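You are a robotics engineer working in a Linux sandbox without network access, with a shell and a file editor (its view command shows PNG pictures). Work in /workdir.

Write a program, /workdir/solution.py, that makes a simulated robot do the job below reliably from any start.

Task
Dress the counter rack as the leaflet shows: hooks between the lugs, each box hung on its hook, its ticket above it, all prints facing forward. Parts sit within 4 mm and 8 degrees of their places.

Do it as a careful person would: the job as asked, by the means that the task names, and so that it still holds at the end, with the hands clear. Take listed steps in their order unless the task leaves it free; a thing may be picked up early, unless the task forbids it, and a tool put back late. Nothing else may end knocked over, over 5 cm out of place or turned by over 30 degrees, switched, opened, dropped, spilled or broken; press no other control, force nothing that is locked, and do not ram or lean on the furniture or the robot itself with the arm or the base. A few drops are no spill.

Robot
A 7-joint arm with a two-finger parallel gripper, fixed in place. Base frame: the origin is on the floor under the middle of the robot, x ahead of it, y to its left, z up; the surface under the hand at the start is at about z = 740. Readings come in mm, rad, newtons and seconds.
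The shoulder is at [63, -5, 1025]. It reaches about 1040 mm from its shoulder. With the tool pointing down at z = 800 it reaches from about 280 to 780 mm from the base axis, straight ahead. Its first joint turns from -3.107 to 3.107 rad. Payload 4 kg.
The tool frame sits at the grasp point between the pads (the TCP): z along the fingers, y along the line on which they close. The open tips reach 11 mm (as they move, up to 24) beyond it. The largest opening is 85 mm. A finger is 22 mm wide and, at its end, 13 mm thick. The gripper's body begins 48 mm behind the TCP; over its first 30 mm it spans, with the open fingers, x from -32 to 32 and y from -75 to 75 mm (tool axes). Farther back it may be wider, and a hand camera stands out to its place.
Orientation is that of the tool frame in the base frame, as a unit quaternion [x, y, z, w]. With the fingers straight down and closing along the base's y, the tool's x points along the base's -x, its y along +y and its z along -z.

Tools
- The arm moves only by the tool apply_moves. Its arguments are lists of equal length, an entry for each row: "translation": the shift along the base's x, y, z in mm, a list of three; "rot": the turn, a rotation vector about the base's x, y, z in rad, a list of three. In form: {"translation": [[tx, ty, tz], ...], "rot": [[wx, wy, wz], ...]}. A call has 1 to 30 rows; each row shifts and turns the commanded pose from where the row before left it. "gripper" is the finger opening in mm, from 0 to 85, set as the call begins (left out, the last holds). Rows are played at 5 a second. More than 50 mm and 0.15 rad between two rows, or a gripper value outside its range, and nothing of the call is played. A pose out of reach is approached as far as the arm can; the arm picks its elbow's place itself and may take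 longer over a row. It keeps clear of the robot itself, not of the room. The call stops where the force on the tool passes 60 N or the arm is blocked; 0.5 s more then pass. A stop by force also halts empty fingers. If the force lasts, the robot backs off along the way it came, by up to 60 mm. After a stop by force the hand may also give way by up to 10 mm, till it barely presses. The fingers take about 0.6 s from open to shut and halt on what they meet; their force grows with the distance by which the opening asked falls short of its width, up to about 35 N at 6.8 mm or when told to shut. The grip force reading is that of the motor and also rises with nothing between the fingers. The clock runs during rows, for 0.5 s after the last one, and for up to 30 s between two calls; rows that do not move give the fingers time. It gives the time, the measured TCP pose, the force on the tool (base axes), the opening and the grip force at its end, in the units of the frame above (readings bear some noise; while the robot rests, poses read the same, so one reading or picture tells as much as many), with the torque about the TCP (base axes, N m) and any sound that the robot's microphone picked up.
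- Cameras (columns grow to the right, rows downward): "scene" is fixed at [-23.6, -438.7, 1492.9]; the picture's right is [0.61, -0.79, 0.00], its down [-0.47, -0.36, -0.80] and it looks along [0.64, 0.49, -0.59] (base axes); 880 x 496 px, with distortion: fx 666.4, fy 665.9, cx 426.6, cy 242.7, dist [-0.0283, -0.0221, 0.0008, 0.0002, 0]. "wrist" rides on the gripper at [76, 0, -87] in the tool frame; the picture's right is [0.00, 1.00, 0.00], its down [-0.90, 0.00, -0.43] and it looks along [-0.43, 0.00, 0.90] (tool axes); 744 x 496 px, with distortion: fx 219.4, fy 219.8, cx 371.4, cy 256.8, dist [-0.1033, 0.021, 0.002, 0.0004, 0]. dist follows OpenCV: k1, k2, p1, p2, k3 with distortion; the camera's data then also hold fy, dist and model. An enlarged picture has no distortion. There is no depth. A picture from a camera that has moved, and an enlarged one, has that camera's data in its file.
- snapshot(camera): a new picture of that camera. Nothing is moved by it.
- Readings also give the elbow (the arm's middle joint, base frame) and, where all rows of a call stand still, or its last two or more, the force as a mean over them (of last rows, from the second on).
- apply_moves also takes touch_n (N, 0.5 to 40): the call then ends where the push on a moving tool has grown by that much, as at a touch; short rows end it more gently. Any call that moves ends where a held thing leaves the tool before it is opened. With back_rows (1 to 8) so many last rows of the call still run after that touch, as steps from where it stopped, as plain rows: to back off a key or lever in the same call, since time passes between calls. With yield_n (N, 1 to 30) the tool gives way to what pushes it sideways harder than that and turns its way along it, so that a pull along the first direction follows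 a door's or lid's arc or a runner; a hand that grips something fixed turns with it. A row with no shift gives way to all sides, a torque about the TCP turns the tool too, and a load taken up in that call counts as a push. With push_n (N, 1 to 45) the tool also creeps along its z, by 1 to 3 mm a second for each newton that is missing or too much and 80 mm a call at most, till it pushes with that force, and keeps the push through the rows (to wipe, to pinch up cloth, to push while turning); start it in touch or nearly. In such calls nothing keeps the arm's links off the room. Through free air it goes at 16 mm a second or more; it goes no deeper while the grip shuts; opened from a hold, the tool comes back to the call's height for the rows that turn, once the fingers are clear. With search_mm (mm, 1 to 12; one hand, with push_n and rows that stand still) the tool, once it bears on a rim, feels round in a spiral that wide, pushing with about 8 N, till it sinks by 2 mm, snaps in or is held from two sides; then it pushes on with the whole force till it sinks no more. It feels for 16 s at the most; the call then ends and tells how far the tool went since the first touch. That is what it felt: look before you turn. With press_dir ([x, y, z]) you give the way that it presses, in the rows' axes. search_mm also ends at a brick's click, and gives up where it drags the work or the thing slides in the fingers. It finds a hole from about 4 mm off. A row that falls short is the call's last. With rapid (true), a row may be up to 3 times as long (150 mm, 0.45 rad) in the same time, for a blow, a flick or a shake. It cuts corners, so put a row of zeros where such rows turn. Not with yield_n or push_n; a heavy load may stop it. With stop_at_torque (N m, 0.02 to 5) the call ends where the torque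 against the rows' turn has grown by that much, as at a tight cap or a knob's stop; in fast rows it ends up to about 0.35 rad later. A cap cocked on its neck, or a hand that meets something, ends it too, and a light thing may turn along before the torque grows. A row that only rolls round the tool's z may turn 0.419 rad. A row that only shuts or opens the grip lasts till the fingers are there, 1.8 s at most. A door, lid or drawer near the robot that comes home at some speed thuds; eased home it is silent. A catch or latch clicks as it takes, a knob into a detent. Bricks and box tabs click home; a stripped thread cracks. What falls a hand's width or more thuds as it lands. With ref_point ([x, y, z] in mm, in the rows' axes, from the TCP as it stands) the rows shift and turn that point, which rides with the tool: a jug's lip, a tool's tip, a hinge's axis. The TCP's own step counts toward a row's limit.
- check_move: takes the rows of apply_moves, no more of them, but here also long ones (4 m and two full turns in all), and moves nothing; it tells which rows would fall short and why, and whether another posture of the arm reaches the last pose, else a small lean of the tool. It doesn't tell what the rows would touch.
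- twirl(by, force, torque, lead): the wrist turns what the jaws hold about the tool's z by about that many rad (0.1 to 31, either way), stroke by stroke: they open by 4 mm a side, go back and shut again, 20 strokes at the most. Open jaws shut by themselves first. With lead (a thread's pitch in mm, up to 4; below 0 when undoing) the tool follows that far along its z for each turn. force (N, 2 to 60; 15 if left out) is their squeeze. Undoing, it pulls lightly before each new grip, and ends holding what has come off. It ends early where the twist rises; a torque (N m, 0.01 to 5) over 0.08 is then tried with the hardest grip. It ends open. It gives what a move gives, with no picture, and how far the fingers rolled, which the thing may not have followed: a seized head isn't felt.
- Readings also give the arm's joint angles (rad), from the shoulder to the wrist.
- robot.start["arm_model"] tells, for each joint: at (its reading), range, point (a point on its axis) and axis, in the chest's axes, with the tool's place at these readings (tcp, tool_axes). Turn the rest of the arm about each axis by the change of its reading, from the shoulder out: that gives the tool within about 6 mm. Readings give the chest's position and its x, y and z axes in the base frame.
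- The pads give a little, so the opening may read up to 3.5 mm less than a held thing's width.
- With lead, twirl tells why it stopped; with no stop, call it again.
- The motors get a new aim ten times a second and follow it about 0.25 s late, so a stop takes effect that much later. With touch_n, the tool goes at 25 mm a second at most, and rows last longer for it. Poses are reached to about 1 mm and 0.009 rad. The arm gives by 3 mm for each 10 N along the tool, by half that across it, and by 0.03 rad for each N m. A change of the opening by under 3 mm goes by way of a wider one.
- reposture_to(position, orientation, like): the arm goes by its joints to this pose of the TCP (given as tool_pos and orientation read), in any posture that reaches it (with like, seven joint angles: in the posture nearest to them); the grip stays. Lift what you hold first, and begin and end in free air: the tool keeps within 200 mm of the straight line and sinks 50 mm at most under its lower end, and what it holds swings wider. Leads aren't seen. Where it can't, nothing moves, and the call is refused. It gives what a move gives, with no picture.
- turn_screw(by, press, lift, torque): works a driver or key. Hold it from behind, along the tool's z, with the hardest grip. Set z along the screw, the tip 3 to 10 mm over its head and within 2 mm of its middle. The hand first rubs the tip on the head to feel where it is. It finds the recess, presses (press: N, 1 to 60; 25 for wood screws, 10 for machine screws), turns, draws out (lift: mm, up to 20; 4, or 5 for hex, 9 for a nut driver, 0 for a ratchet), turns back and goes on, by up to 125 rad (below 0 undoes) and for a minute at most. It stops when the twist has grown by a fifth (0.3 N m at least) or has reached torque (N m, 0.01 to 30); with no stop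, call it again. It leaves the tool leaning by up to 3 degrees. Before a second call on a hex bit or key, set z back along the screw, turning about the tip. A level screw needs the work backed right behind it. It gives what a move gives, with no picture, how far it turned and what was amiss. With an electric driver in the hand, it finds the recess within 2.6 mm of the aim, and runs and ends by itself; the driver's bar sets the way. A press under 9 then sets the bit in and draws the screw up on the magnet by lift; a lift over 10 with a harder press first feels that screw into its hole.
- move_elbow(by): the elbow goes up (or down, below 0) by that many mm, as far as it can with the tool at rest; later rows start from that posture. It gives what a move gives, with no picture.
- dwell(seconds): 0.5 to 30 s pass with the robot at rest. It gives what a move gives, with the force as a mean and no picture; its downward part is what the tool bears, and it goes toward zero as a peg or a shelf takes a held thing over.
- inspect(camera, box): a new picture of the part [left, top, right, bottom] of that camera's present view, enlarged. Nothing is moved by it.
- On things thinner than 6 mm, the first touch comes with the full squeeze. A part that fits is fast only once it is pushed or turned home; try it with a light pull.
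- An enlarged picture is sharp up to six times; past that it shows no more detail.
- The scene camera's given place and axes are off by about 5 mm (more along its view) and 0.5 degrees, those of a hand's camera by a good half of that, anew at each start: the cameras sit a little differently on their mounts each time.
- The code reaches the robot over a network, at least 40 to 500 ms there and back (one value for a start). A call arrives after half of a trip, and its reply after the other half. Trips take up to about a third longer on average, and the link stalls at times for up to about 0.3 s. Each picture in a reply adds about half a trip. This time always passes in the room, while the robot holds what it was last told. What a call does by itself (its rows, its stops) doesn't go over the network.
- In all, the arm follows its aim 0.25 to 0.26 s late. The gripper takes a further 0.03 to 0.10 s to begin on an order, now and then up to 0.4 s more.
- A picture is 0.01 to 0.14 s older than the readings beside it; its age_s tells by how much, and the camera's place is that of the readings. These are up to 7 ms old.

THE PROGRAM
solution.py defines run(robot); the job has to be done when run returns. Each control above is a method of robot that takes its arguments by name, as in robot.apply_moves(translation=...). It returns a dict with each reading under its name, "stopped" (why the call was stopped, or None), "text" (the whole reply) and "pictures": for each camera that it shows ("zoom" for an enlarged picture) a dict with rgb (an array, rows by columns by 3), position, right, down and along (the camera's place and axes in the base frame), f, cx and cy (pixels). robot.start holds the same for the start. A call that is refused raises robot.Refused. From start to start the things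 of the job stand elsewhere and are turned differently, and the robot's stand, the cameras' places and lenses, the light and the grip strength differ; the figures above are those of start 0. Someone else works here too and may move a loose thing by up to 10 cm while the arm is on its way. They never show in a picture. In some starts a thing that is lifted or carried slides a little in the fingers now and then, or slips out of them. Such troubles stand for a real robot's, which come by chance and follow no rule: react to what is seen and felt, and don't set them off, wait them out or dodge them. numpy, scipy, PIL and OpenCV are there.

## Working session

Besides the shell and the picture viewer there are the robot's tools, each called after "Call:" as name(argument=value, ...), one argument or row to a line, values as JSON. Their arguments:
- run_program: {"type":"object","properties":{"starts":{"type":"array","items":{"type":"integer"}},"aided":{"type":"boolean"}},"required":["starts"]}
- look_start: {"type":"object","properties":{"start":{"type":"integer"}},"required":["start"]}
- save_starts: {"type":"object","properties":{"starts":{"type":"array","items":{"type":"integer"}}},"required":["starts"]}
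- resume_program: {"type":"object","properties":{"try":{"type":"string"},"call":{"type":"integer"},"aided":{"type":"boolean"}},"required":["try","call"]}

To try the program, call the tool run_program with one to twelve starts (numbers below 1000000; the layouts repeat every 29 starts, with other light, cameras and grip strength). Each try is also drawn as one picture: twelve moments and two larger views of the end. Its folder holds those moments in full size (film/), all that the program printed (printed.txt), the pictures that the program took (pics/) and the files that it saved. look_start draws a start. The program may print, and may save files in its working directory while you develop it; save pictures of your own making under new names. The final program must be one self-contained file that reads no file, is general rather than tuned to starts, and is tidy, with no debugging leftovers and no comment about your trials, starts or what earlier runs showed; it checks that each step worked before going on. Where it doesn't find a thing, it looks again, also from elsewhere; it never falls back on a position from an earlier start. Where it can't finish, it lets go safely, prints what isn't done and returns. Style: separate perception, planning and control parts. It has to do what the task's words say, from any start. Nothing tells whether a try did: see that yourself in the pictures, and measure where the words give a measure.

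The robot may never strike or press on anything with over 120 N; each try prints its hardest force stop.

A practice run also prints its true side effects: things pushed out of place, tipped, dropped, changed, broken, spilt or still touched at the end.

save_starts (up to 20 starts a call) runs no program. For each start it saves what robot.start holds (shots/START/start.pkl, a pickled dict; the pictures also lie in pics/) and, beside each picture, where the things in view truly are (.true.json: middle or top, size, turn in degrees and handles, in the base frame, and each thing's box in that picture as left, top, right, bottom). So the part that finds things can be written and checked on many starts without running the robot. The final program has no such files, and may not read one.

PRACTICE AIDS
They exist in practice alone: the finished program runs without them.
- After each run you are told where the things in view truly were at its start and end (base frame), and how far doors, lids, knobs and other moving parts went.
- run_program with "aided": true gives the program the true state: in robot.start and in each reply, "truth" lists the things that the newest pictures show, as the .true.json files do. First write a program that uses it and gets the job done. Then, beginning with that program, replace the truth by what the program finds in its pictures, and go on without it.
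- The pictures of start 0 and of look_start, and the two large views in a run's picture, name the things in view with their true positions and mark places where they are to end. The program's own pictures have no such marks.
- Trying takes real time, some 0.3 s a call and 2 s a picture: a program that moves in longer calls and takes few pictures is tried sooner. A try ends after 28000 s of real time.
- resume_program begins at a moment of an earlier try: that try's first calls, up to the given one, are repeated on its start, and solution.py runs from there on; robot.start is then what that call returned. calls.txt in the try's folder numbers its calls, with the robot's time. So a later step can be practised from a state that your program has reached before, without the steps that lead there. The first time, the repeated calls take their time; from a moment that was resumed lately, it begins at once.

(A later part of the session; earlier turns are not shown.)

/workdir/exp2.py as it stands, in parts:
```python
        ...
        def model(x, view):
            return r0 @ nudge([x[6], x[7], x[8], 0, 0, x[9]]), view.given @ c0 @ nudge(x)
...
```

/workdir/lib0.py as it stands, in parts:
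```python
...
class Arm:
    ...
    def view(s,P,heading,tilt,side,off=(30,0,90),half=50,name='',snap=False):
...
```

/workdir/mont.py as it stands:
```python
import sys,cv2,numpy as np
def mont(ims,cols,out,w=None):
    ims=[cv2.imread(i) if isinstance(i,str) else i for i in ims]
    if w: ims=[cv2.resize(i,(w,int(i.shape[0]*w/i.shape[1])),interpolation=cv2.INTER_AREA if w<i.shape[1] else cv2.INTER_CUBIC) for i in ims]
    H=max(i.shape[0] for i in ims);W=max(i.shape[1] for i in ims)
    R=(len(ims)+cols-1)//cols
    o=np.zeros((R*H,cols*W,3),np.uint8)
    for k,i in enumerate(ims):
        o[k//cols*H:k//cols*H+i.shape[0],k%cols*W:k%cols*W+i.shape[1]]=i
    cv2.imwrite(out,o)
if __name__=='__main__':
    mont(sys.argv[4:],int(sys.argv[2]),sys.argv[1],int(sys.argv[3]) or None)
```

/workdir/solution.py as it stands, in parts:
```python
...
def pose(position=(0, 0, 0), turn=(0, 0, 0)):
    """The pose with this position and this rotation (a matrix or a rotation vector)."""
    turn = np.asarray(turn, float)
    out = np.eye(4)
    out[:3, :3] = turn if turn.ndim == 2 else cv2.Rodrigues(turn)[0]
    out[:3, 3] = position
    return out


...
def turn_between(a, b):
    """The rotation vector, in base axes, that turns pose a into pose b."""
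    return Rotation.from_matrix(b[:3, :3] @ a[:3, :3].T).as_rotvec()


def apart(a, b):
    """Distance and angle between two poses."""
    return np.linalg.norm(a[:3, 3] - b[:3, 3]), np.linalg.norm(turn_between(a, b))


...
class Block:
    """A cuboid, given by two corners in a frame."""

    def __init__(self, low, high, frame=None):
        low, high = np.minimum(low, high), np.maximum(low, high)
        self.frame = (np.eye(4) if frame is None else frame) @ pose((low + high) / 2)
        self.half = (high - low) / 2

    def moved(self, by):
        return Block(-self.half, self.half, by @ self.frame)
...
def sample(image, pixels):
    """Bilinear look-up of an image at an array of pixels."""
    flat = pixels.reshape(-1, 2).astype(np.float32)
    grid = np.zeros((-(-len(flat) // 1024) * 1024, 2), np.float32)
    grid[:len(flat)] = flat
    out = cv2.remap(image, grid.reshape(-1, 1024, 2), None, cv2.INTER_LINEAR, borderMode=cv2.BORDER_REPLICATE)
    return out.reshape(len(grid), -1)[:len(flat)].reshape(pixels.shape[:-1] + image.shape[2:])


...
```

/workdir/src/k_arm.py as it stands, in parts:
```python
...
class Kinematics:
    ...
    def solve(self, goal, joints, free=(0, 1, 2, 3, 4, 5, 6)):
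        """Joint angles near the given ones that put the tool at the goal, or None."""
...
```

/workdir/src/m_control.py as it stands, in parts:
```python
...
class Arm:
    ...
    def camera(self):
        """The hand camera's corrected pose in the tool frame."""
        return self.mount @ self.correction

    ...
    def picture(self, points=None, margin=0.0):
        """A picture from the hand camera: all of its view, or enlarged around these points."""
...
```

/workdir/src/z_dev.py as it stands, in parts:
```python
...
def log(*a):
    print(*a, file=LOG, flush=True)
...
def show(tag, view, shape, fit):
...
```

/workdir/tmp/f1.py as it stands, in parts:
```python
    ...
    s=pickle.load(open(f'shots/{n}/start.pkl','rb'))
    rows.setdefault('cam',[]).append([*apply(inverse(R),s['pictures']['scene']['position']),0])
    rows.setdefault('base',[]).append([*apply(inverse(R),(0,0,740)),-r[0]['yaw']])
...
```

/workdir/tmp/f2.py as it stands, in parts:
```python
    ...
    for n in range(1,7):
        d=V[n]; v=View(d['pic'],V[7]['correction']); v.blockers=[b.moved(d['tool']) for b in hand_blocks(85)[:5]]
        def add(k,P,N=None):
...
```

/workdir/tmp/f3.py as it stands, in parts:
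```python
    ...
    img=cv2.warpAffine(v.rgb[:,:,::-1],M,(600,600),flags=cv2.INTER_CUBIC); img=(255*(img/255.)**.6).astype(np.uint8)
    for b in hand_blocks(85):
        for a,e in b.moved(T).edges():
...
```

View /workdir/tmp/m.jpg

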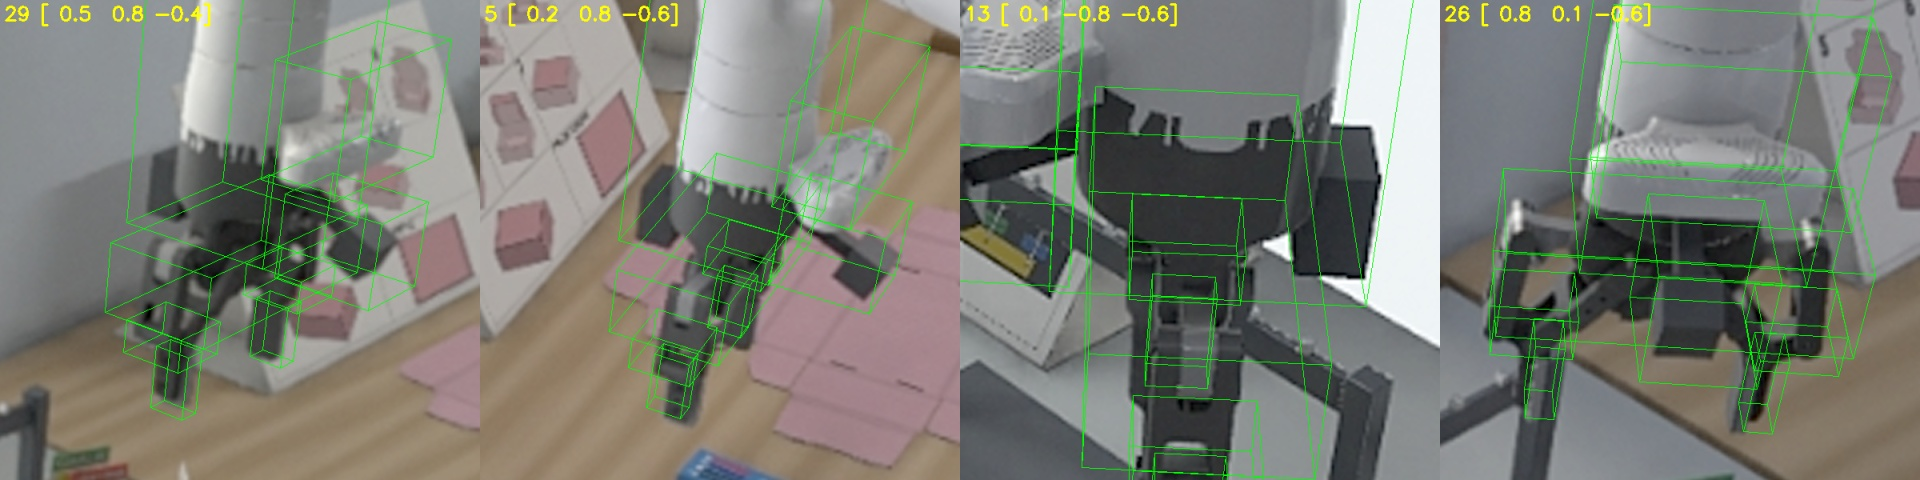

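```bash
cd /workdir && mkdir -p old && cp -r src old/src1 && cat > src/a_geom.py <<'E'
"""Dress a counter rack: hooks between the lugs, a box on each hook and its ticket above it."""

import functools
import itertools
from collections import namedtuple

import cv2
import numpy as np
from scipy.spatial.transform import Rotation

# ======================================================================================
# Geometry.  A pose is a 4 x 4 matrix; lengths are in mm, angles in rad.
# ======================================================================================

RIGHT, BACK, UP = np.eye(3)
LEFT, FRONT, DOWN = -np.eye(3)


def pose(position=(0, 0, 0), turn=(0, 0, 0)):
    """The pose with this position and this rotation (a matrix or a rotation vector)."""
    turn = np.asarray(turn, float)
    out = np.eye(4)
    out[:3, :3] = turn if turn.ndim == 2 else cv2.Rodrigues(turn)[0]
    out[:3, 3] = position
    return out


def nudge(six):
    """The pose, or the stack of poses, for rows of a shift and a rotation vector."""
    six = np.array(six, float)
    out = np.tile(np.eye(4), six.shape[:-1] + (1, 1))
    out[..., :3, :3], out[..., :3, 3] = Rotation.from_rotvec(six[..., 3:6]).as_matrix(), six[..., :3]
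    return out


def inverse(p):
    return np.linalg.inv(p)


def apply(p, points):
    """Points moved by a pose, or by each of a stack of poses."""
    points = np.asarray(points, float)
    if p.ndim == 2:
        return points @ p[:3, :3].T + p[:3, 3]
    return points @ np.swapaxes(p[..., :3, :3], -1, -2) + p[..., None, :3, 3]


def shifted(p, by):
    return pose(by) @ p


def turn_between(a, b):
    """The rotation vector, in base axes, that turns pose a into pose b."""
    return Rotation.from_matrix(b[:3, :3] @ a[:3, :3].T).as_rotvec()


def apart(a, b):
    """Distance and angle between two poses."""
    return np.linalg.norm(a[:3, 3] - b[:3, 3]), np.linalg.norm(turn_between(a, b))


def between(poses, step=15.0):
    """Poses along the straight lines through these poses, about one step apart."""
    out = [poses[0]]
    for a, b in zip(poses, poses[1:]):
        shift, turn = b[:3, 3] - a[:3, 3], turn_between(a, b)
        count = 1 + int(max(np.linalg.norm(shift), 200 * np.linalg.norm(turn)) / step)
        out += [pose(a[:3, 3] + s * shift, pose(turn=s * turn)[:3, :3] @ a[:3, :3])
                for s in np.arange(1, count + 1) / count]
    return np.array(out)


def bearing(vector):
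    return np.arctan2(vector[1], vector[0])


def wrap(angle):
    return (angle + np.pi) % (2 * np.pi) - np.pi


def unit(v):
    return v / (np.linalg.norm(v, axis=-1, keepdims=True) + 1e-12)


def ramp(x, zero, one):
    return np.clip((x - zero) / (one - zero), 0, 1)


def grid(*axes):
    return np.array(list(itertools.product(*axes)), float)


class Block:
    """A cuboid, given by two corners in a frame."""

    SIGNS = grid((-1, 1), (-1, 1), (-1, 1))

    def __init__(self, low, high, frame=None):
        low, high = np.minimum(low, high), np.maximum(low, high)
        self.frame = pose((low + high) / 2) if frame is None else frame @ pose((low + high) / 2)
        self.half = (high - low) / 2

    def moved(self, by, grow=0.0):
        return Block(-self.half - grow, self.half + grow, by @ self.frame)

    def corners(self):
        return apply(self.frame, self.SIGNS * self.half)

    def entry(self, eye, ways, grow=0.0):
        """At what multiple of each way, from the eye, the block is entered; infinite where it is missed."""
        eye, ways = (eye - self.frame[:3, 3]) @ self.frame[:3, :3], ways @ self.frame[:3, :3]
        ways = np.where(np.abs(ways) < 1e-9, 1e-9, ways)
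        a, b = (-self.half - grow - eye) / ways, (self.half + grow - eye) / ways
        enter, leave = np.minimum(a, b).max(axis=-1), np.maximum(a, b).min(axis=-1)
        return np.where((enter < leave) & (enter > 0), enter, np.inf)

    def hides(self, eye, points):
        return self.entry(eye, points - eye, grow=-0.15) < 1


def placed(blocks, place, grow=0.0):
    return [block.moved(place, grow) for block in blocks]


def corners_of(blocks):
    return np.vstack([block.corners() for block in blocks])


def clearance(blocks, poses, obstacles, far=60.0):
    """For each of the poses, how far the blocks, moved by it, stay from the obstacles (at most `far`).
    The distance is the widest gap along any separating axis: never too large, below zero in overlap."""
    out = np.full(len(poses), far)
    if not obstacles:
        return out
    frames = poses[:, None] @ np.array([b.frame for b in blocks])
    halves = np.array([b.half for b in blocks])
    backs, reaches = inverse(np.array([o.frame for o in obstacles])), np.array([o.half for o in obstacles])
    middles = apply(backs, frames[..., :3, 3].reshape(-1, 3)).reshape(len(obstacles), *frames.shape[:2], 3)
    rough = (np.abs(middles) - reaches[:, None, None]).max(axis=-1) - np.linalg.norm(halves, axis=1)
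    o, p, b = np.nonzero(rough < far)
    turn, middle = backs[o, :3, :3] @ frames[p, b, :3, :3], middles[o, p, b]
    own, fixed = np.swapaxes(turn, 1, 2), np.broadcast_to(np.eye(3), turn.shape)
    crossed = np.cross(own[:, :, None], fixed[:, None]).reshape(-1, 9, 3)
    axes = np.concatenate([fixed, own, unit(crossed)], axis=1)
    gaps = (np.abs(axes @ middle[..., None]) - np.abs(axes) @ reaches[o, :, None]
            - np.abs(axes @ turn) @ halves[b, :, None])[..., 0]
    np.minimum.at(out, p, np.where(np.abs(axes).sum(axis=2) > 0.5, gaps, -np.inf).max(axis=1, initial=-np.inf))
    return out
E
cat > src/b_shapes.py <<'E'


# ======================================================================================
# The things.  In each one's frame x points to the right, y to the back and z up.
# ======================================================================================

TABLE_Z = 740.0
ORDER = ("red", "green", "blue")            # the leaflet's order, from left to right
PAINTS = ORDER + ("yellow", "wood", "white", "dark")

# Rack: origin on the table, under the middle of the bar.
BASE_TOP, BAR_TOP, LUG_TOP, PITCH = 8.2, 185.5, 191.0, 90.0
LABEL = (-100.15, 100.15, -83.1, -52.8)
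# Hook: origin in the middle of the head's underside, where it rests on a bar.
HEAD_WIDTH, HEAD_DEPTH, HEAD_TOP, PLATE, HOOK_HANGS = 26.0, 14.4, 17.0, 34.0, 56.0
PRONG_Z, PRONG_BEND, PRONG_TIP = -27.0, -59.0, np.array([0.0, -68.0, -22.6])
# Box: origin in the middle of its top face, under the tab.
BOX_SIZES = {"red": (54.0, 18.0, 88.0), "green": (50.0, 22.0, 80.0), "blue": (52.0, 22.0, 62.0)}
TAB_TOP, HOLE_MIDDLE, HANGS_BELOW, HANGS_AHEAD = 26.0, 11.5, 17.0, 36.5
# Ticket: origin in the middle of the card's lower edge, above the tongue.
CARD_WIDTH, CARD_DEPTH, CARD_TOP, TONGUE_WIDTH, TONGUE, TICKET_STANDS = 54.0, 2.6, 36.0, 16.0, 14.0, 19.0

# A flat polygon on a thing.  It may have a paint (rectangles only) and its rim may show as edges.
Face = namedtuple("Face", "normal corners paint rimmed", defaults=(None, True))


def level(x0, x1, y0, y1, z, *look):
    return Face(UP, [(x0, y0, z), (x1, y0, z), (x1, y1, z), (x0, y1, z)], *look)


def upright(normal, x0, x1, y, z0, z1, *look):
    return Face(normal, [(x0, y, z0), (x1, y, z0), (x1, y, z1), (x0, y, z1)], *look)


def faces_of(block, paint=None, **others):
    """A block's six faces, in one paint but for the sides that are named."""
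    faces, names = [], ("left", "right", "front", "back", "bottom", "top")
    for name, (axis, sign) in zip(names, itertools.product(range(3), (-1, 1))):
        corners = block.corners()[Block.SIGNS[:, axis] == sign][[0, 1, 3, 2]]
        faces.append(Face(sign * block.frame[:3, axis], corners, others.get(name, paint)))
    return faces


class Shape:
    """What a thing looks like (points on its edges and on its paint) and what it fills (blocks)."""

    def __init__(self, faces, blocks, rods=(), spacing=1.5):
        self.blocks = blocks
        lines, dabs = {}, []
        for face in faces:
            corners = np.array(face.corners, float)
            for a, b in zip(corners, np.roll(corners, -1, axis=0)) if face.rimmed else ():
                lines.setdefault((*sorted([tuple(a.round(2)), tuple(b.round(2))]), 0), []).append(face.normal)
            if face.paint:
                sides = corners[[1, 3]] - corners[0]
                lengths = np.linalg.norm(sides, axis=1)
                counts = np.clip(np.rint(lengths / (5 * spacing)), 1, 8).astype(int)
                for point in corners[0] + grid(*[(np.arange(n) + 0.5) / n for n in counts]) @ sides:
                    dabs.append([*point, *face.normal, PAINTS.index(face.paint), lengths.prod() / counts.prod()])
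        lines.update({(tuple(a), tuple(b), side * radius): [np.zeros(3)] for a, b, radius in rods for side in (-1, 1)})
        marks = []
        for (a, b, radius), normals in lines.items():
            way, length = unit(np.subtract(b, a)), np.linalg.norm(np.subtract(b, a))
            margin = min(1.0, length / 4)
            for along in np.linspace(margin, length - margin, int(np.clip(length / spacing, 2, 24))):
                marks.append([*(a + along * way), *way, *normals[0], *normals[-1], radius])
        self.marks, self.dabs = np.array(marks), np.array(dabs).reshape(-1, 8)

    def _unhidden(self, eye, points):
        return ~np.any([np.zeros(len(points), bool)] + [block.hides(eye, points) for block in self.blocks], axis=0)

    def edges_seen(self, eye, stride=1):
        """Points on the edges that show from the eye (in the shape's frame), and the edges' directions."""
        points, ways, first, second, radius = np.split(self.marks[::stride], (3, 6, 9, 12), axis=1)
        toward = unit(eye - points)
        across = np.cross(ways, toward)
        facing = np.maximum((first * toward).sum(axis=1), (second * toward).sum(axis=1))
        seen = ((facing > 0.17) | (radius[:, 0] != 0)) & (np.linalg.norm(across, axis=1) > 0.25)
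        points = points + radius * unit(across)
        seen &= self._unhidden(eye, points + np.abs(radius) * toward * 1.5)
        return points[seen], ways[seen]

    def paint_seen(self, eye):
        """Points on the paint that shows from the eye, their paints and the areas that they show."""
        points, normals, paints, areas = np.split(self.dabs, (3, 6, 7), axis=1)
        facing = (normals * unit(eye - points)).sum(axis=1)
        seen = (facing > 0.15) & self._unhidden(eye, points)
        return points[seen], paints[seen, 0].astype(int), (areas[:, 0] * facing)[seen]


def rack_shapes():
    """The whole rack; its base alone; and the bar around one hook's place, in that hook's frame."""
    base = Block((-154.5, -89.7, 0), (154.5, 44.7, BASE_TOP))
    bar = Block((-135, -3, BAR_TOP - 20), (135, 3, BAR_TOP))
    posts = [Block((x - 7.7, -7.7, BASE_TOP), (x + 7.7, 7.7, LUG_TOP - 0.3)) for x in (-143, 143)]
    lugs = [Block((x + 15 * s, -3, BAR_TOP), (x + 20 * s, 3, LUG_TOP)) for x in (-PITCH, 0, PITCH) for s in (-1, 1)]
    plate = [level(-154.5, 154.5, -89.7, 44.7, BASE_TOP), level(*LABEL, BASE_TOP, "yellow"),
             level(-100, 100, -48, -18, BASE_TOP, "dark", False)]
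    plate += [level(106 * s, 150 * s, -85, -50, BASE_TOP, "dark", False) for s in (-1, 1)]
    frame = faces_of(bar)[2:] + [face for post in posts for face in faces_of(post)]
    frame += [level(x + 16 * s, x + 20 * s, -3, 3, LUG_TOP) for x in (-PITCH, 0, PITCH) for s in (-1, 1)]
    seat = [level(16 * s, 20 * s, -3, 3, LUG_TOP - BAR_TOP) for s in (-1, 1)]
    seat += [Face(UP, [(a, y, 0), (b, y, 0)]) for a, b in ((-45, -22), (-13, 13), (22, 45)) for y in (-3, 3)]
    return (Shape(plate + frame, [base, bar] + posts + lugs), Shape(plate, [base, bar] + posts, spacing=3.0),
            Shape(seat, [], spacing=1.0))


def hook_shape():
    w, d = HEAD_WIDTH / 2, HEAD_DEPTH / 2
    head = Block((-w, -d, 0), (w, d, HEAD_TOP))
    plates = [Block((-w, -d, -PLATE), (w, -4, 0)), Block((-w, 4, -18), (w, d, 0))]
    faces = faces_of(head, "white", top=None, bottom=None) + [level(-9.55, 9.55, -2.2, 2.2, HEAD_TOP)]
    faces += [level(-w, w, 3 * s, d * s, HEAD_TOP, "white", False) for s in (-1, 1)]
    faces += [face for plate in plates for face in faces_of(plate, "white")[:5]]
    bend = (0, PRONG_BEND, PRONG_Z)
    prong = [Block((-1.8, PRONG_BEND, PRONG_Z - 1.8), (1.8, -d, PRONG_Z + 1.8)),
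             Block((-1.8, PRONG_TIP[1] - 1.5, PRONG_Z), (1.8, PRONG_BEND, PRONG_TIP[2] + 1.5))]
    return Shape(faces, [head] + plates + prong, [((0, -d - 2, PRONG_Z), bend, 2.0), (bend, PRONG_TIP, 2.0)])


def box_shape(colour):
    width, depth, height = BOX_SIZES[colour]
    w, d = width / 2, depth / 2
    body = Block((-w, -d, -height), (w, d, 0))
    rim = [(-18, 0), (18, 0), (18, 15), (14, TAB_TOP), (-14, TAB_TOP), (-18, 15)]
    hole = [(-7.5, 6), (7.5, 6), (7.5, 15), (0, 19.3), (-7.5, 15)]
    faces = faces_of(body, colour, front=None, back="white") + [level(-14, 14, -0.7, 0.7, TAB_TOP)]
    faces.append(upright(FRONT, -w, w, -d, -0.4 * height, 0, colour, False))
    for normal in (FRONT, BACK):
        faces += [Face(normal, [(x, 0.7 * normal[1], z) for x, z in line]) for line in (rim, hole)]
        faces += [upright(normal, 9 * s, 17 * s, 0.7 * normal[1], 0, 20, "white", False) for s in (-1, 1)]
    tab = [Block((-18, -0.7, 0), (18, 0.7, 6)), Block((-14, -0.7, 19.3), (14, 0.7, TAB_TOP))]
    tab += [Block((7.5 * s, -0.7, 6), (17 * s, 0.7, 19)) for s in (-1, 1)]
    return Shape(faces, [body] + tab, spacing=2.0)


def ticket_shape(colour):
    w, d = CARD_WIDTH / 2, CARD_DEPTH / 2
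    card = Block((-w, -d, 0), (w, d, CARD_TOP))
    tongue = Block((-TONGUE_WIDTH / 2, -d, -TONGUE), (TONGUE_WIDTH / 2, d, 0))
    faces = faces_of(card, colour, front=None) + faces_of(tongue, colour)[:5]
    faces += [upright(FRONT, -w, w, -d, 22, CARD_TOP, colour), upright(FRONT, -21, 21, -d, 3, 19, "yellow", False)]
    return Shape(faces, [card, tongue], spacing=1.5)


def holder_shape(*blocks):
    return Shape([face for block in blocks for face in faces_of(block, "wood")], list(blocks), spacing=4.0)


RACK, RACK_BASE, SEAT = rack_shapes()
HOOK = hook_shape()
BOXES = {colour: box_shape(colour) for colour in ORDER}
TICKETS = {colour: ticket_shape(colour) for colour in ORDER}
HOOK_HOLDER = holder_shape(Block((-80, -50.3, 0), (80, 24.7, 10)), Block((-80, -3, 10), (80, 3, HOOK_HANGS)))
TICKET_HOLDER = holder_shape(Block((-35, -55, 0), (35, 55, 18)))


def tip_reach(gap):
    """How far the finger tips reach beyond the TCP at this opening."""
    return 24.0 - 13.0 * (max(gap - 7, 0) / 78.0) ** 2.2


@functools.lru_cache(maxsize=None)
def hand_blocks(gap):
    """The hand, in the tool frame: the fingers (four blocks), their links, the body, and what lies behind."""
    g, tip = gap / 2, tip_reach(gap)
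    wide = max(g + 33, 64)
    parts = [(11, 0, 13, tip - 14, tip), (11, 0, 19, tip - 39, tip - 14), (19.5, -3, 33, -48, tip - 39)]
    blocks = [Block((-x, s * max(g + y0, 0), z0), (x, s * (g + y1), z1)) for x, y0, y1, z0, z1 in parts for s in (-1, 1)]
    return blocks + [Block((-32, -wide, -90), (32, wide, -48)), Block((40, -23, -125), (100, 23, -76)),
                     Block((-46, -46, -360), (46, 46, -90)), Block((40, -48, -185), (85, 48, -125)),
                     Block((-60, -16, -145), (-38, 16, -90))]
E
cat > src/c_fit.py <<'E'


# ======================================================================================
# Perception: pictures, and how well a shape at a place agrees with them
# ======================================================================================

DIRECTIONS = 8
HUES = {"red": (2, 9, 0.42), "green": (134, 30, 0.22), "blue": (220, 18, 0.36),     # hue, its leeway,
        "yellow": (50, 9, 0.5), "wood": (27, 9, 0.26)}                              # least saturation


def sample(image, pixels):
    """Bilinear look-up of an image at an array of pixels."""
    flat = pixels.reshape(-1, 2).astype(np.float32)
    rows = np.zeros((-(-len(flat) // 1024) * 1024, 2), np.float32)
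    rows[:len(flat)] = flat
    out = cv2.remap(image, rows.reshape(-1, 1024, 2), None, cv2.INTER_LINEAR, borderMode=cv2.BORDER_REPLICATE)
    return out.reshape(len(rows), -1)[:len(flat)].reshape(pixels.shape[:-1] + image.shape[2:])


def blur(image, sigma):
    return cv2.GaussianBlur(image, (0, 0), sigma)


def plain_grey(rgb):
    """The usual colour of a picture's dull, fairly bright parts: the table's, where that fills the view."""
    pixels = rgb[::4, ::4].reshape(-1, 3).astype(float)
    top = pixels.max(axis=1)
    dull = pixels[(np.ptp(pixels, axis=1) < 0.3 * top) & (top < 215)]
    return np.median(dull[dull.sum(axis=1) >= np.percentile(dull.sum(axis=1), 35)], axis=0)


class View:
    """A picture with its camera.  `given` is the camera's reported pose and `pose` the corrected one;
    `hand` lists the blocks of the robot's hand that stood in the view; `grey` is the table's colour."""

    def __init__(self, picture, correction=np.eye(4), grey=None):
        self.rgb = np.ascontiguousarray(picture["rgb"])
        axes = np.column_stack([picture["right"], picture["down"], picture["along"]])
        self.given = pose(picture["position"], Rotation.from_matrix(axes).as_matrix())
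        self.pose = self.given @ correction
        self.focal = np.array([picture["f"], picture.get("fy", picture["f"])], float)
        self.centre = np.array([picture["cx"], picture["cy"]], float)
        self.lens = np.array(picture.get("dist", np.zeros(5)), float)
        self.size = np.array(self.rgb.shape[1::-1])
        self.grey = plain_grey(self.rgb) if grey is None else grey
        self.tool, self.hand = None, []
        self._kept = {}

    @property
    def eye(self):
        return self.pose[:3, 3]

    def _keep(self, key, make):
        if key not in self._kept:
            self._kept[key] = make()
        return self._kept[key]

    def pixels(self, local):
        """Where points, given in the camera's frame, lie in the picture."""
        x, y = (np.clip(local[..., i] / np.maximum(local[..., 2], 1e-3), -2.6, 2.6) for i in (0, 1))
        if self.lens.any():
            k1, k2, p1, p2, k3 = self.lens
            rr = np.minimum(x * x + y * y, 6.0 if k2 > 0 else 1.5)
            gain = 1 + rr * (k1 + rr * (k2 + rr * k3))
            x, y = (x * gain + 2 * p1 * x * y + p2 * (rr + 2 * x * x),
                    y * gain + p1 * (rr + 2 * y * y) + 2 * p2 * x * y)
        return np.stack([x, y], axis=-1) * self.focal + self.centre

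    def project(self, points):
        return self.pixels(apply(inverse(self.pose), points))

    def scale(self, point):
        """Pixels to the mm at this point."""
        return self.focal[0] / max((point - self.eye) @ self.pose[:3, 2], 50.0)

    def sees(self, points, blockers=(), margin=4):
        pixels = self.project(points)
        seen = np.all((pixels > margin) & (pixels < self.size - 1 - margin), axis=-1)
        seen &= (points - self.eye) @ self.pose[:3, 2] > 20
        for block in [*self.hand, *blockers]:
            seen &= ~block.hides(self.eye, points)
        return seen

    def depths(self, blockers):
        """For every fourth pixel, the depth at which the hand or one of these blocks ends the view."""
        def rays():
            pixels = 4 * grid(range(self.size[1] // 4 + 1), range(self.size[0] // 4 + 1))[:, None, ::-1] + 1.5
            matrix = np.array([[self.focal[0], 0, self.centre[0]], [0, self.focal[1], self.centre[1]], [0, 0, 1]])
            flat = cv2.undistortPoints(np.ascontiguousarray(pixels), matrix, self.lens).reshape(-1, 2)
            return np.column_stack([flat, np.ones(len(flat))]).reshape(-1, self.size[0] // 4 + 1, 3)
        ways = self._keep("rays", rays)
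        depths = np.full(ways.shape[:2], np.inf, np.float32)
        for block in placed([*self.hand, *blockers], inverse(self.pose)):
            pixels = np.clip(self.pixels(block.corners()) / 4, -9, 999)
            (x0, y0), (x1, y1) = np.maximum(pixels.min(axis=0) - 3, 0), np.maximum(pixels.max(axis=0) + 4, 0)
            part = np.s_[int(y0):int(y1), int(x0):int(x1)]
            depths[part] = np.minimum(depths[part], block.entry(np.zeros(3), ways[part]))
        return depths

    def blurred(self, sigma):
        step = round(np.log(max(sigma, 0.7) / 0.7) / np.log(1.5))
        return self._keep(("blurred", step), lambda: blur(self.rgb.astype(np.float32), 0.7 * 1.5 ** step))

    def _paints(self):
        hue, saturation, value = cv2.split(cv2.cvtColor(self.blurred(0.7) / np.float32(self.grey), cv2.COLOR_RGB2HSV))
        maps = {name: ramp(np.abs((hue - middle + 180) % 360 - 180), leeway + 6, leeway)
                * ramp(saturation, least - 0.1, least + 0.1) * ramp(value, 0.15, 0.3)
                for name, (middle, leeway, least) in HUES.items()}
        maps["white"] = ramp(saturation, 0.3, 0.14) * ramp(value, 0.5, 0.75) * (0.6 + 0.4 * ramp(value, 1.05, 1.3))
        maps["dark"] = ramp(value, 0.8, 0.65) * ramp(saturation, 0.5, 0.3)
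        return [maps[name] for name in PAINTS]

    def _edges(self, sigma):
        image = np.log(self.blurred(sigma) + 15)
        gx, gy = (cv2.Sobel(image, -1, dx, 1 - dx) * np.float32(np.hypot(sigma, 0.8) * 0.31) for dx in (1, 0))
        xx, xy, yy = ((a * b).mean(axis=2) for a, b in ((gx, gx), (gx, gy), (gy, gy)))
        for angle in (np.arange(DIRECTIONS) * 2 * np.pi / DIRECTIONS).astype(np.float32):
            across = np.sqrt(np.maximum(2 * (np.cos(angle) * (yy - xx) - 2 * np.sin(angle) * xy) - xx - yy, 0))
            yield ramp(across, 0.02, 1.02) / (ramp(across, 0.02, 1.02) + 0.06)

    def layers(self, radius):
        """Maps that are high within about this many pixels of an edge in each direction, and of each paint."""
        step = round(np.log2(max(radius, 1.0)) * 2)
        radius = 2 ** (step / 2)
        shrink = max(1.0, radius / 2)

        def small(image):
            return cv2.resize(image, None, fx=1 / shrink, fy=1 / shrink, interpolation=cv2.INTER_AREA)

        def make():
            disc = cv2.getStructuringElement(cv2.MORPH_ELLIPSE, (2 * int(0.6 * radius) + 1,) * 2)
            edges = np.array([blur(small(cv2.dilate(e, disc)), 0.6 * radius / shrink)
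                              for e in self._edges(max(0.7, radius / 6))])
            clutter = blur(edges.mean(axis=0), 2 * radius / shrink)
            paints = [blur(small(p), 0.7 * radius / shrink) for p in self._keep("paints", self._paints)]
            return np.concatenate([1.6 * (edges - 0.6 * clutter), 1.5 * np.array(paints) - 0.5]).astype(np.float32)
        return self._keep(("layers", step), make), shrink


class Sight:
    """A view made ready for scoring things near a point, to within a leeway in mm."""

    def __init__(self, view, point, leeway, blockers=()):
        self.view, self.back = view, inverse(view.pose)
        self.layers, self.shrink = view.layers(leeway * view.scale(point))
        self.depths = view.depths(blockers)

    def look_up(self, local, layers):
        """The layers' values at points in the camera's frame, and which of the points are in sight."""
        pixels = self.view.pixels(local) + 0.5
        inside = np.all((pixels > 2) & (pixels < self.view.size - 2 - self.shrink), axis=-1) & (local[..., 2] > 20)
        pixels[~inside] = 0
        (x, y), (column, row) = (np.moveaxis((pixels / k).astype(int), -1, 0) for k in (self.shrink, 4))
        return self.layers[layers, y, x], inside & (local[..., 2] < self.depths[row, column] + 4)

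    def tally(self, shape, places):
        """Sums of agreement and of weight for places that are all turned much like the first."""
        locally = self.back @ places
        eye = inverse(locally[0])[:3, 3]
        marks, ways = shape.edges_seen(eye, stride=1 + len(shape.marks) // 300)
        dabs, paints, areas = shape.paint_seen(eye)
        along = self.view.pixels(apply(locally[0], marks + ways)) - self.view.pixels(apply(locally[0], marks))
        directions = np.rint(bearing(along.T) / np.pi * DIRECTIONS).astype(int) % DIRECTIONS
        weights = np.r_[np.full(len(marks), 0.6 / max(len(marks), 1)), 0.4 * areas / max(areas.sum(), 1)]
        values, seen = self.look_up(apply(locally, np.vstack([marks, dabs])), np.r_[directions, DIRECTIONS + paints])
        return (values * seen) @ weights, seen @ weights


def scores(shape, sights, places):
    """How well the shape, at each of these places, agrees with the sights: about 0.2 by chance, 1 at best."""
    total, weight = np.sum([sight.tally(shape, places) for sight in sights], axis=0)
    return total / (weight + 0.12)


class Guess:
    """A place that is in doubt by sigma, along and about the axes of a frame."""

    def __init__(self, place, frame, sigma):
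        self.place, self.frame, self.sigma = place, frame, np.array(sigma, float)
        self._in_frame = inverse(frame) @ place

    def at(self, x):
        return self.frame @ nudge(x) @ self._in_frame


def climb(shape, sights, guess, x=np.zeros(6), spread=1.0, rounds=5, count=250):
    """Search near the guess, from its offset x on, for the offset that scores best.  Gives it and its score."""
    dice = np.random.default_rng(0)
    for shrink in spread * 0.6 ** np.arange(rounds):
        trials = x + np.vstack([np.zeros(6), dice.normal(size=(count, 6))]) * guess.sigma * shrink
        score = scores(shape, sights, guess.at(trials))
        best = np.argmax(score - 0.004 * ((trials / guess.sigma) ** 2).sum(axis=1))
        x = trials[best]
    return x, score[best]


def edge_rows(view, shape, model, x, sigma, reach, blockers):
    """For the shape's visible edge points: the contrast peaks across each (their offsets in steps and
    their worth), and the steps by which one sigma of each unknown moves the point."""
    locally = model(x, view)
    points, ways = shape.edges_seen(inverse(locally)[:3, 3])
    seen = view.sees(apply(view.pose @ locally, points), blockers)
    if not seen.any():
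        return None
    points, ways = points[seen], ways[seen]
    pixels = view.pixels(apply(locally, points))
    along = unit(view.pixels(apply(locally, points + 0.5 * ways)) - pixels)
    normal = along[:, ::-1] * (1, -1)
    step = max(0.5, reach * view.focal[0] / np.median(apply(locally, points)[:, 2]) / 16)
    slope = np.column_stack([((view.pixels(apply(model(x + probe, view), points)) - pixels) * normal).sum(axis=1)
                             for probe in np.diag(sigma * 0.01)]) * 100 / step
    line = pixels[:, None] + np.arange(-18, 19)[None, :, None] * step * normal[:, None]
    side = along[:, None] * max(1.5, step)
    colour = sum(sample(view.blurred(0.8 * step), line + k * side) for k in (-1, 0, 1)) / 3
    contrast = (np.linalg.norm(colour[:, 2:] - colour[:, :-2], axis=2)
                / np.sqrt(colour[:, 1:-1].mean(axis=2) / 100 + 0.25) / min(1.0, step))
    middle, left, right = contrast[:, 1:-1], contrast[:, :-2], contrast[:, 2:]
    peak = (middle >= left) & (middle > right)
    offsets = np.arange(-16, 17) + peak * 0.5 * (right - left) / np.maximum(2 * middle - left - right, 1e-6)
    return offsets, peak * middle / (middle + 25), slope


def fit_edges(views, shape, model, sigma, x, reaches=(2.0, 1.2), blockers=()):
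    """Refine the unknowns x, each expected within its sigma of 0, so that the shape's edges lie on those
    in the views.  model(x, view) gives the shape's pose in the camera's frame; reaches are the half widths,
    in mm, of the strips searched beside the edges.  Gives x and the share of edge points that were found."""
    sigma, support = np.asarray(sigma, float), 0.0
    for reach in reaches:
        rows = [r for r in (edge_rows(v, shape, model, x, sigma, reach, blockers) for v in views) if r]
        if sum(len(r[0]) for r in rows) < 12:
            return x, 0.0
        offsets, worths, slope = map(np.vstack, zip(*rows))
        step, index = np.zeros(len(x)), np.arange(len(slope))
        for width in (5, 4, 3, 2.5, 2, 2, 2):
            near = worths * np.exp(-0.5 * np.minimum(((offsets - (slope @ step)[:, None]) / width) ** 2, 60))
            best = near.argmax(axis=1)
            weight = near[index, best] * min(1.0, 60 / len(slope)) / width
            step = np.linalg.solve(slope.T @ (slope * weight[:, None]) + np.eye(len(x)),
                                   slope.T @ (weight * offsets[index, best]) - x / sigma)
        x, support = x + step * sigma, np.mean(near[index, best] > 0.15)
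    return x, support


Fit = namedtuple("Fit", "place score support")


def refine(shape, views, guess, blockers=(), leeways=(2.5, 1.0)):
    """The shape's place near a guess, to a fraction of a mm."""
    x, score = np.zeros(6), 0.0
    for stage, leeway in enumerate(leeways):
        sights = [Sight(view, guess.frame[:3, 3], leeway, blockers) for view in views]
        x, score = climb(shape, sights, guess, x, spread=0.4 ** stage, count=600)
    x, support = fit_edges(views, shape, lambda x, view: inverse(view.pose) @ guess.at(x), guess.sigma, x,
                           blockers=blockers)
    return Fit(guess.at(x), scores(shape, sights, guess.at(x)[None])[0], support)
E
cat > dev.py <<'E'
import glob,pickle,json,os,sys,time,re
import numpy as np, cv2
from mont import mont
np.set_printoptions(suppress=True,precision=2,linewidth=200)
G={}
def load(g,upto='y'):
    global G; G=g
    for f in sorted(glob.glob('/workdir/src/[a-y]_*.py')):
        if os.path.basename(f)[0]<=upto: exec(compile(open(f).read(),f,'exec'),g)
def draw(view,shape,place,img=None,col=(255,0,255),text=None):
    if img is None: img=view.rgb[:,:,::-1].copy()
    P=G['apply'](place,shape.edges_seen(G['apply'](G['inverse'](place),view.eye))[0])
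    for u in view.project(P[view.sees(P)]):
        cv2.circle(img,(int(u[0]*16),int(u[1]*16)),18,col,-1,cv2.LINE_AA,4)
    if text: cv2.putText(img,text,(5,28),0,.9,(0,255,255),2)
    return img
def views_of(run):
    out={}
    with open(f'/workdir/runs/{run}/views.pkl','rb') as f:
        while True:
            try: d=pickle.load(f)
            except EOFError: break
            d['pic']['rgb']=cv2.imdecode(d['pic']['rgb'],1); out[d['n']]=d
    return out
def mkview(d,corr=None,grey=None):
    v=G['View'](d['pic'],d['correction'] if corr is None else corr,grey if grey is not None else d.get('grey')); v.tool=d['tool']
    if v.tool is not None: v.hand=G['placed'](G['hand_blocks'](round(d['gap']))[:7],v.tool)
    v.n=d['n']; return v
def tpose(t, local): return G['pose'](t['centre'], [0, 0, np.radians(t['yaw'])]) @ G['pose'](local)
E
cat > tmp/t1.py <<'E'
# in-hand hook fits vs truth
import sys; sys.path.insert(0,'/workdir')
from dev import *; load(globals(),'c')
ims=[]
for run in ['009_start0']+[f'010_start{i}' for i in (1,2,3,4,5,7,8)]:
    V=views_of(run); grey=plain_grey(V[5]['pic']['rgb'])
    for f in sorted(glob.glob(f'runs/{run}/o*hook?_over.jpg')):
        n=int(os.path.basename(f)[1:4]); d=V[n]
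        if d['gap']<10: continue
        v=mkview(d,grey=grey); T=[t for t in d['truth'] if t['name']=='display hook']; t=min(T,key=lambda t:np.linalg.norm(t['centre']-v.tool[:3,3]))
        tilt=np.radians(22); R=np.array([[0,-1,0],[np.cos(tilt),0,np.sin(tilt)],[np.sin(tilt),0,-np.cos(tilt)]])*[1,-1,1]
        grasp=pose(np.array([0,0,8.5])-R[:,2]*tip_reach(26)-R[:,0],R); p=v.tool@inverse(grasp)
        t0=time.time()
        g=Guess(p@pose((0,0,-2)),p@pose((0,0,9)),[.6,1.5,3.5,.04,.015,.015]); fit=refine(HOOK,[v],g)
        e=inverse(p)[:3,:3]@(apply(fit.place,(0,-31.8,-9))-t['centre'])
        print(run[-1],n,'err',e,'rel',(inverse(p)@fit.place)[:3,3],np.degrees(turn_between(np.eye(4),inverse(p)@fit.place)),t['tilt'],f'{fit.score:.2f} {fit.support:.2f} {time.time()-t0:.1f}s')
        ims.append(draw(v,HOOK,fit.place,text=f'{run[-1]} {n}')[:,170:570])
mont(ims[::2],6,'tmp/m.jpg',320)
E
python3 tmp/t1.py
```

```text
0 6 err [ 0.71 -0.96 -6.22] rel [ 0.18 -0.84 -4.99] [ 1.59 -0.5  -0.3 ] 1 0.78 0.85 0.8s
0 10 err [ 0.42 -1.2  -1.2 ] rel [ 0.58 -0.96 -2.17] [-1.78 -0.32 -0.8 ] 1 0.81 0.82 0.6s
0 14 err [ 0.47 -0.72 -5.66] rel [ 0.37 -0.68 -4.4 ] [ 1.5  -0.82  0.38] 2 0.79 0.71 0.5s
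1 10 err [-0.01 -1.18 -6.44] rel [ 0.21 -0.43 -4.61] [ 1.92 -0.44  0.  ] 1 0.75 0.82 0.6s
1 15 err [-0.25 -0.95 -5.68] rel [ 0.03 -0.47 -4.09] [ 2.72  0.07 -0.25] 1 0.73 0.88 0.6s
1 20 err [ 0.18 -1.71 -6.06] rel [ 0.24 -1.02 -5.06] [ 1.71 -0.76 -0.29] 1 0.74 0.85 0.6s
2 10 err [-0.32 -0.85 -3.63] rel [-0.2   0.05 -4.77] [ 1.42 -0.46  0.1 ] 3 0.77 0.85 0.6s
2 15 err [-0.43 -0.56 -7.26] rel [ 0.02 -1.21 -5.42] [ 1.91 -0.37 -0.52] 3 0.72 0.86 0.5s
2 20 err [-0.94 -0.51 -6.37] rel [-0.35 -1.31 -5.52] [ 0.68  0.58 -0.34] 2 0.72 0.94 0.4s
3 15 err [-0.24 -3.37 -2.95] rel [-0.01 -2.38 -5.21] [-3.47  0.44  0.04] 1 0.54 0.95 0.5s
3 20 err [ 0.52  2.21 -2.01] rel [ 0.5   3.37 -8.8 ] [ 1.06 -0.44 -0.22] 3 0.53 0.67 0.4s
4 10 err [-0.15 -1.13 -6.14] rel [-0.44  0.36 -3.21] [2.74 0.97 0.29] 1 0.73 0.85 0.4s
4 15 err [-0.82 -1.35 -5.38] rel [-0.31 -0.36 -3.53] [1.81 0.45 0.07] 1 0.78 0.87 0.4s
5 10 err [-0.08  0.38 -1.96] rel [ 0.28  1.06 -5.52] [ 5.04  0.45 -0.17] 2 0.68 0.86 0.4s
5 20 err [-0.21 -0.72 -1.74] rel [ 0.43 -0.24 -2.1 ] [-0.38  0.7  -0.05] 1 0.58 0.91 0.4s
7 10 err [-0.29 -0.1  -6.3 ] rel [-0.25 -0.74 -4.96] [ 1.61 -0.39 -0.3 ] 1 0.68 0.87 0.4s
7 15 err [-0.62 -0.6  -3.08] rel [-0.5  -0.58 -3.04] [-0.93 -0.42  0.39] 3 0.71 1.00 0.5s
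8 10 err [-0.1   0.1  -6.11] rel [-0.38 -1.06 -5.3 ] [2.13 0.36 0.16] 2 0.77 0.84 0.5s
8 15 err [ 0.    0.33 -5.36] rel [-0.33 -0.73 -3.49] [ 2.46 -0.3   0.77] 2 0.74 0.96 0.4s
8 20 err [-0.16 -0.43 -5.33] rel [-0.22 -0.83 -3.82] [ 2.39 -0.53  0.34] 2 0.74 0.93 0.4s
```

View /workdir/tmp/m.jpg

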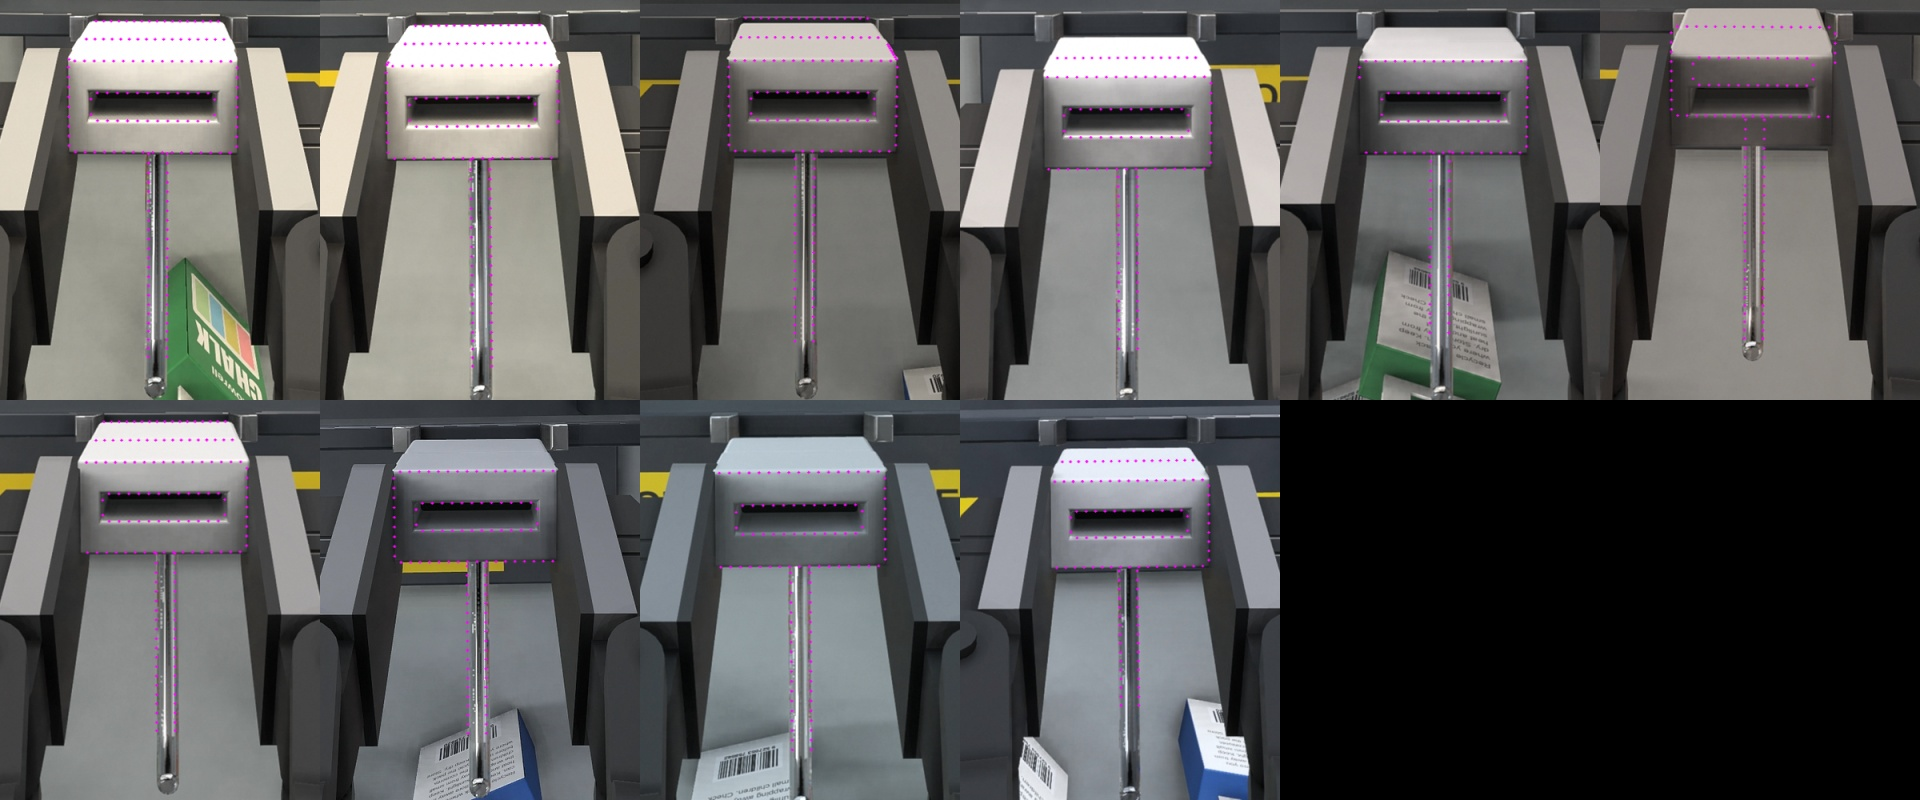

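```bash
cd /workdir && cat > tmp/t2.py <<'E'
import sys; sys.path.insert(0,'/workdir')
from dev import *; load(globals(),'c')
ims=[]
for run,n in [('010_start1',7),('010_start1',8),('010_start4',8),('010_start7',8),('010_start7',11),('012_start0',10)]:
    V=views_of(run); d=V[n]; v=mkview(d)
    T=[t for t in d['truth'] if t['name']=='display hook']; t=min(T,key=lambda t:np.linalg.norm(t['centre']-v.tool[:3,3]))
    p=tpose(t,(0,31.8,8.5)); 
    if p[2,3]<800: p[2,3]=796
    elif abs(p[2,3]-925)<3: p[2,3]=925.5
    k=15; u,w=np.meshgrid(np.arange(-16*k,16*k)/k,-np.arange(-14*k,12*k)/k)
    img=sample(v.rgb[:,:,::-1].copy(),v.project(apply(p,np.dstack([u,w,0*u+17]))))
    for m in range(-16,17):
        cv2.line(img,((m+16)*k,0),((m+16)*k,8 if m%5 else 20),(0,255,255),1); cv2.line(img,(0,(14+m)*k),(8 if m%5 else 20,(14+m)*k),(0,255,255),1)
    g=cv2.cvtColor(img,cv2.COLOR_BGR2GRAY).astype(float)
    def peaks(line,org):
        dd=np.abs(np.gradient(cv2.GaussianBlur(line[None],(0,0),1.5)[0])); return [(round(float(i/k-org),1),int(dd[i]*5)) for i in range(25,len(dd)-1) if dd[i]>dd[i-1] and dd[i]>=dd[i+1] and dd[i]>1.2]
    print(run,n,'depth',(apply(p,(0,0,17))-v.eye)@v.pose[:3,2]); print('  x',peaks(g[17*k:19*k].mean(0),16)); print('  xs',peaks(g[13*k:14*k].mean(0),16)); print('  y',peaks(g[:,12*k:20*k].mean(1),14))
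    ims.append(img)
mont(ims,3,'tmp/m.jpg')
E
python3 tmp/t2.py
```

```text
010_start1 7 depth 180.20976481651147
  x [(-13.1, 87), (12.7, 78)]
  xs [(-13.1, 94), (-9.9, 68), (-9.3, 53), (8.4, 37), (9.3, 51), (12.7, 80), (14.9, 6)]
  y [(-10.7, 87), (-6.5, 21), (-6.1, 23), (-1.3, 74), (0.5, 53), (1.5, 12), (1.9, 15), (2.9, 42), (3.3, 19), (8.1, 58)]
010_start1 8 depth 121.84437680644766
  x [(-14.3, 16), (-13.4, 10), (-13.1, 30), (11.4, 6), (12.0, 44), (12.4, 8), (14.3, 9), (15.8, 12)]
  xs [(-13.7, 13), (-13.3, 9), (-13.0, 28), (-10.2, 23), (-9.9, 6), (-9.4, 26), (7.7, 26), (8.5, 6), (9.1, 40), (9.6, 10), (11.5, 9), (12.0, 41), (12.4, 8), (13.3, 14), (14.9, 63)]
  y [(-11.8, 103), (-6.5, 31), (-6.2, 34), (-1.7, 51), (-1.3, 62), (-0.3, 51), (0.7, 14), (1.5, 15), (2.8, 27), (3.1, 26), (7.7, 33)]
010_start4 8 depth 125.25262413740023
  x [(-13.2, 10), (-12.8, 18), (-12.3, 7), (-10.9, 6), (-9.7, 12), (9.5, 9), (11.9, 6), (12.3, 28), (12.7, 10), (13.6, 17), (15.3, 59)]
  xs [(-13.6, 7), (-13.2, 8), (-12.8, 31), (-12.2, 8), (-11.7, 9), (-11.1, 6), (-9.9, 38), (-8.7, 40), (8.5, 38), (9.3, 46), (9.9, 15), (11.9, 12), (12.3, 31), (12.7, 8), (13.0, 16), (14.6, 70)]
  y [(-11.6, 117), (-6.3, 20), (-5.9, 33), (-1.1, 64), (-0.1, 42), (0.9, 10), (1.8, 14), (2.3, 14), (3.0, 37), (3.4, 29), (7.9, 30)]
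010_start7 8 depth 121.40629226894733
  x [(-13.9, 11), (-13.5, 18), (11.1, 7), (11.6, 19), (11.9, 10), (13.9, 11), (15.7, 44)]
  xs [(-13.9, 10), (-13.5, 19), (-11.2, 7), (-10.8, 12), (-10.5, 9), (-9.7, 16), (7.5, 15), (8.5, 24), (9.1, 18), (11.0, 7), (11.5, 22), (11.9, 9), (12.9, 17), (14.7, 57)]
  y [(-11.7, 105), (-9.8, 8), (-9.5, 6), (-7.0, 20), (-6.5, 24), (-1.8, 51), (-0.6, 59), (0.3, 9), (1.1, 14), (2.1, 10), (2.4, 14), (2.8, 19), (7.3, 20)]
010_start7 11 depth 168.94231132038598
  x [(-14.1, 108), (11.4, 23), (11.7, 12)]
  xs [(-14.1, 100), (-10.8, 67), (-10.3, 34), (7.5, 23), (8.3, 59), (9.2, 6), (11.8, 89), (13.7, 26)]
  y [(-10.3, 6), (-6.9, 8), (-6.3, 19), (-1.6, 105), (-0.9, 21), (0.4, 14), (1.3, 11), (2.4, 60), (3.1, 11), (7.5, 54), (8.0, 14), (8.4, 15), (9.4, 17), (10.3, 17), (11.8, 12)]
012_start0 10 depth 111.09558031829451
  x [(-12.4, 9), (8.3, 6), (12.6, 17), (13.5, 37)]
  xs [(-12.4, 9), (-11.9, 7), (-10.2, 14), (-9.6, 51), (7.5, 8), (8.1, 9), (8.9, 6), (9.3, 6), (10.1, 63), (12.6, 15), (13.5, 33)]
  y [(-11.5, 11), (-11.1, 11), (-8.3, 8), (-7.9, 23), (-7.4, 6), (-3.3, 27), (-2.9, 18), (-2.4, 40), (1.1, 61), (5.3, 7), (6.1, 29), (6.5, 16), (7.1, 17), (9.0, 17)]
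```

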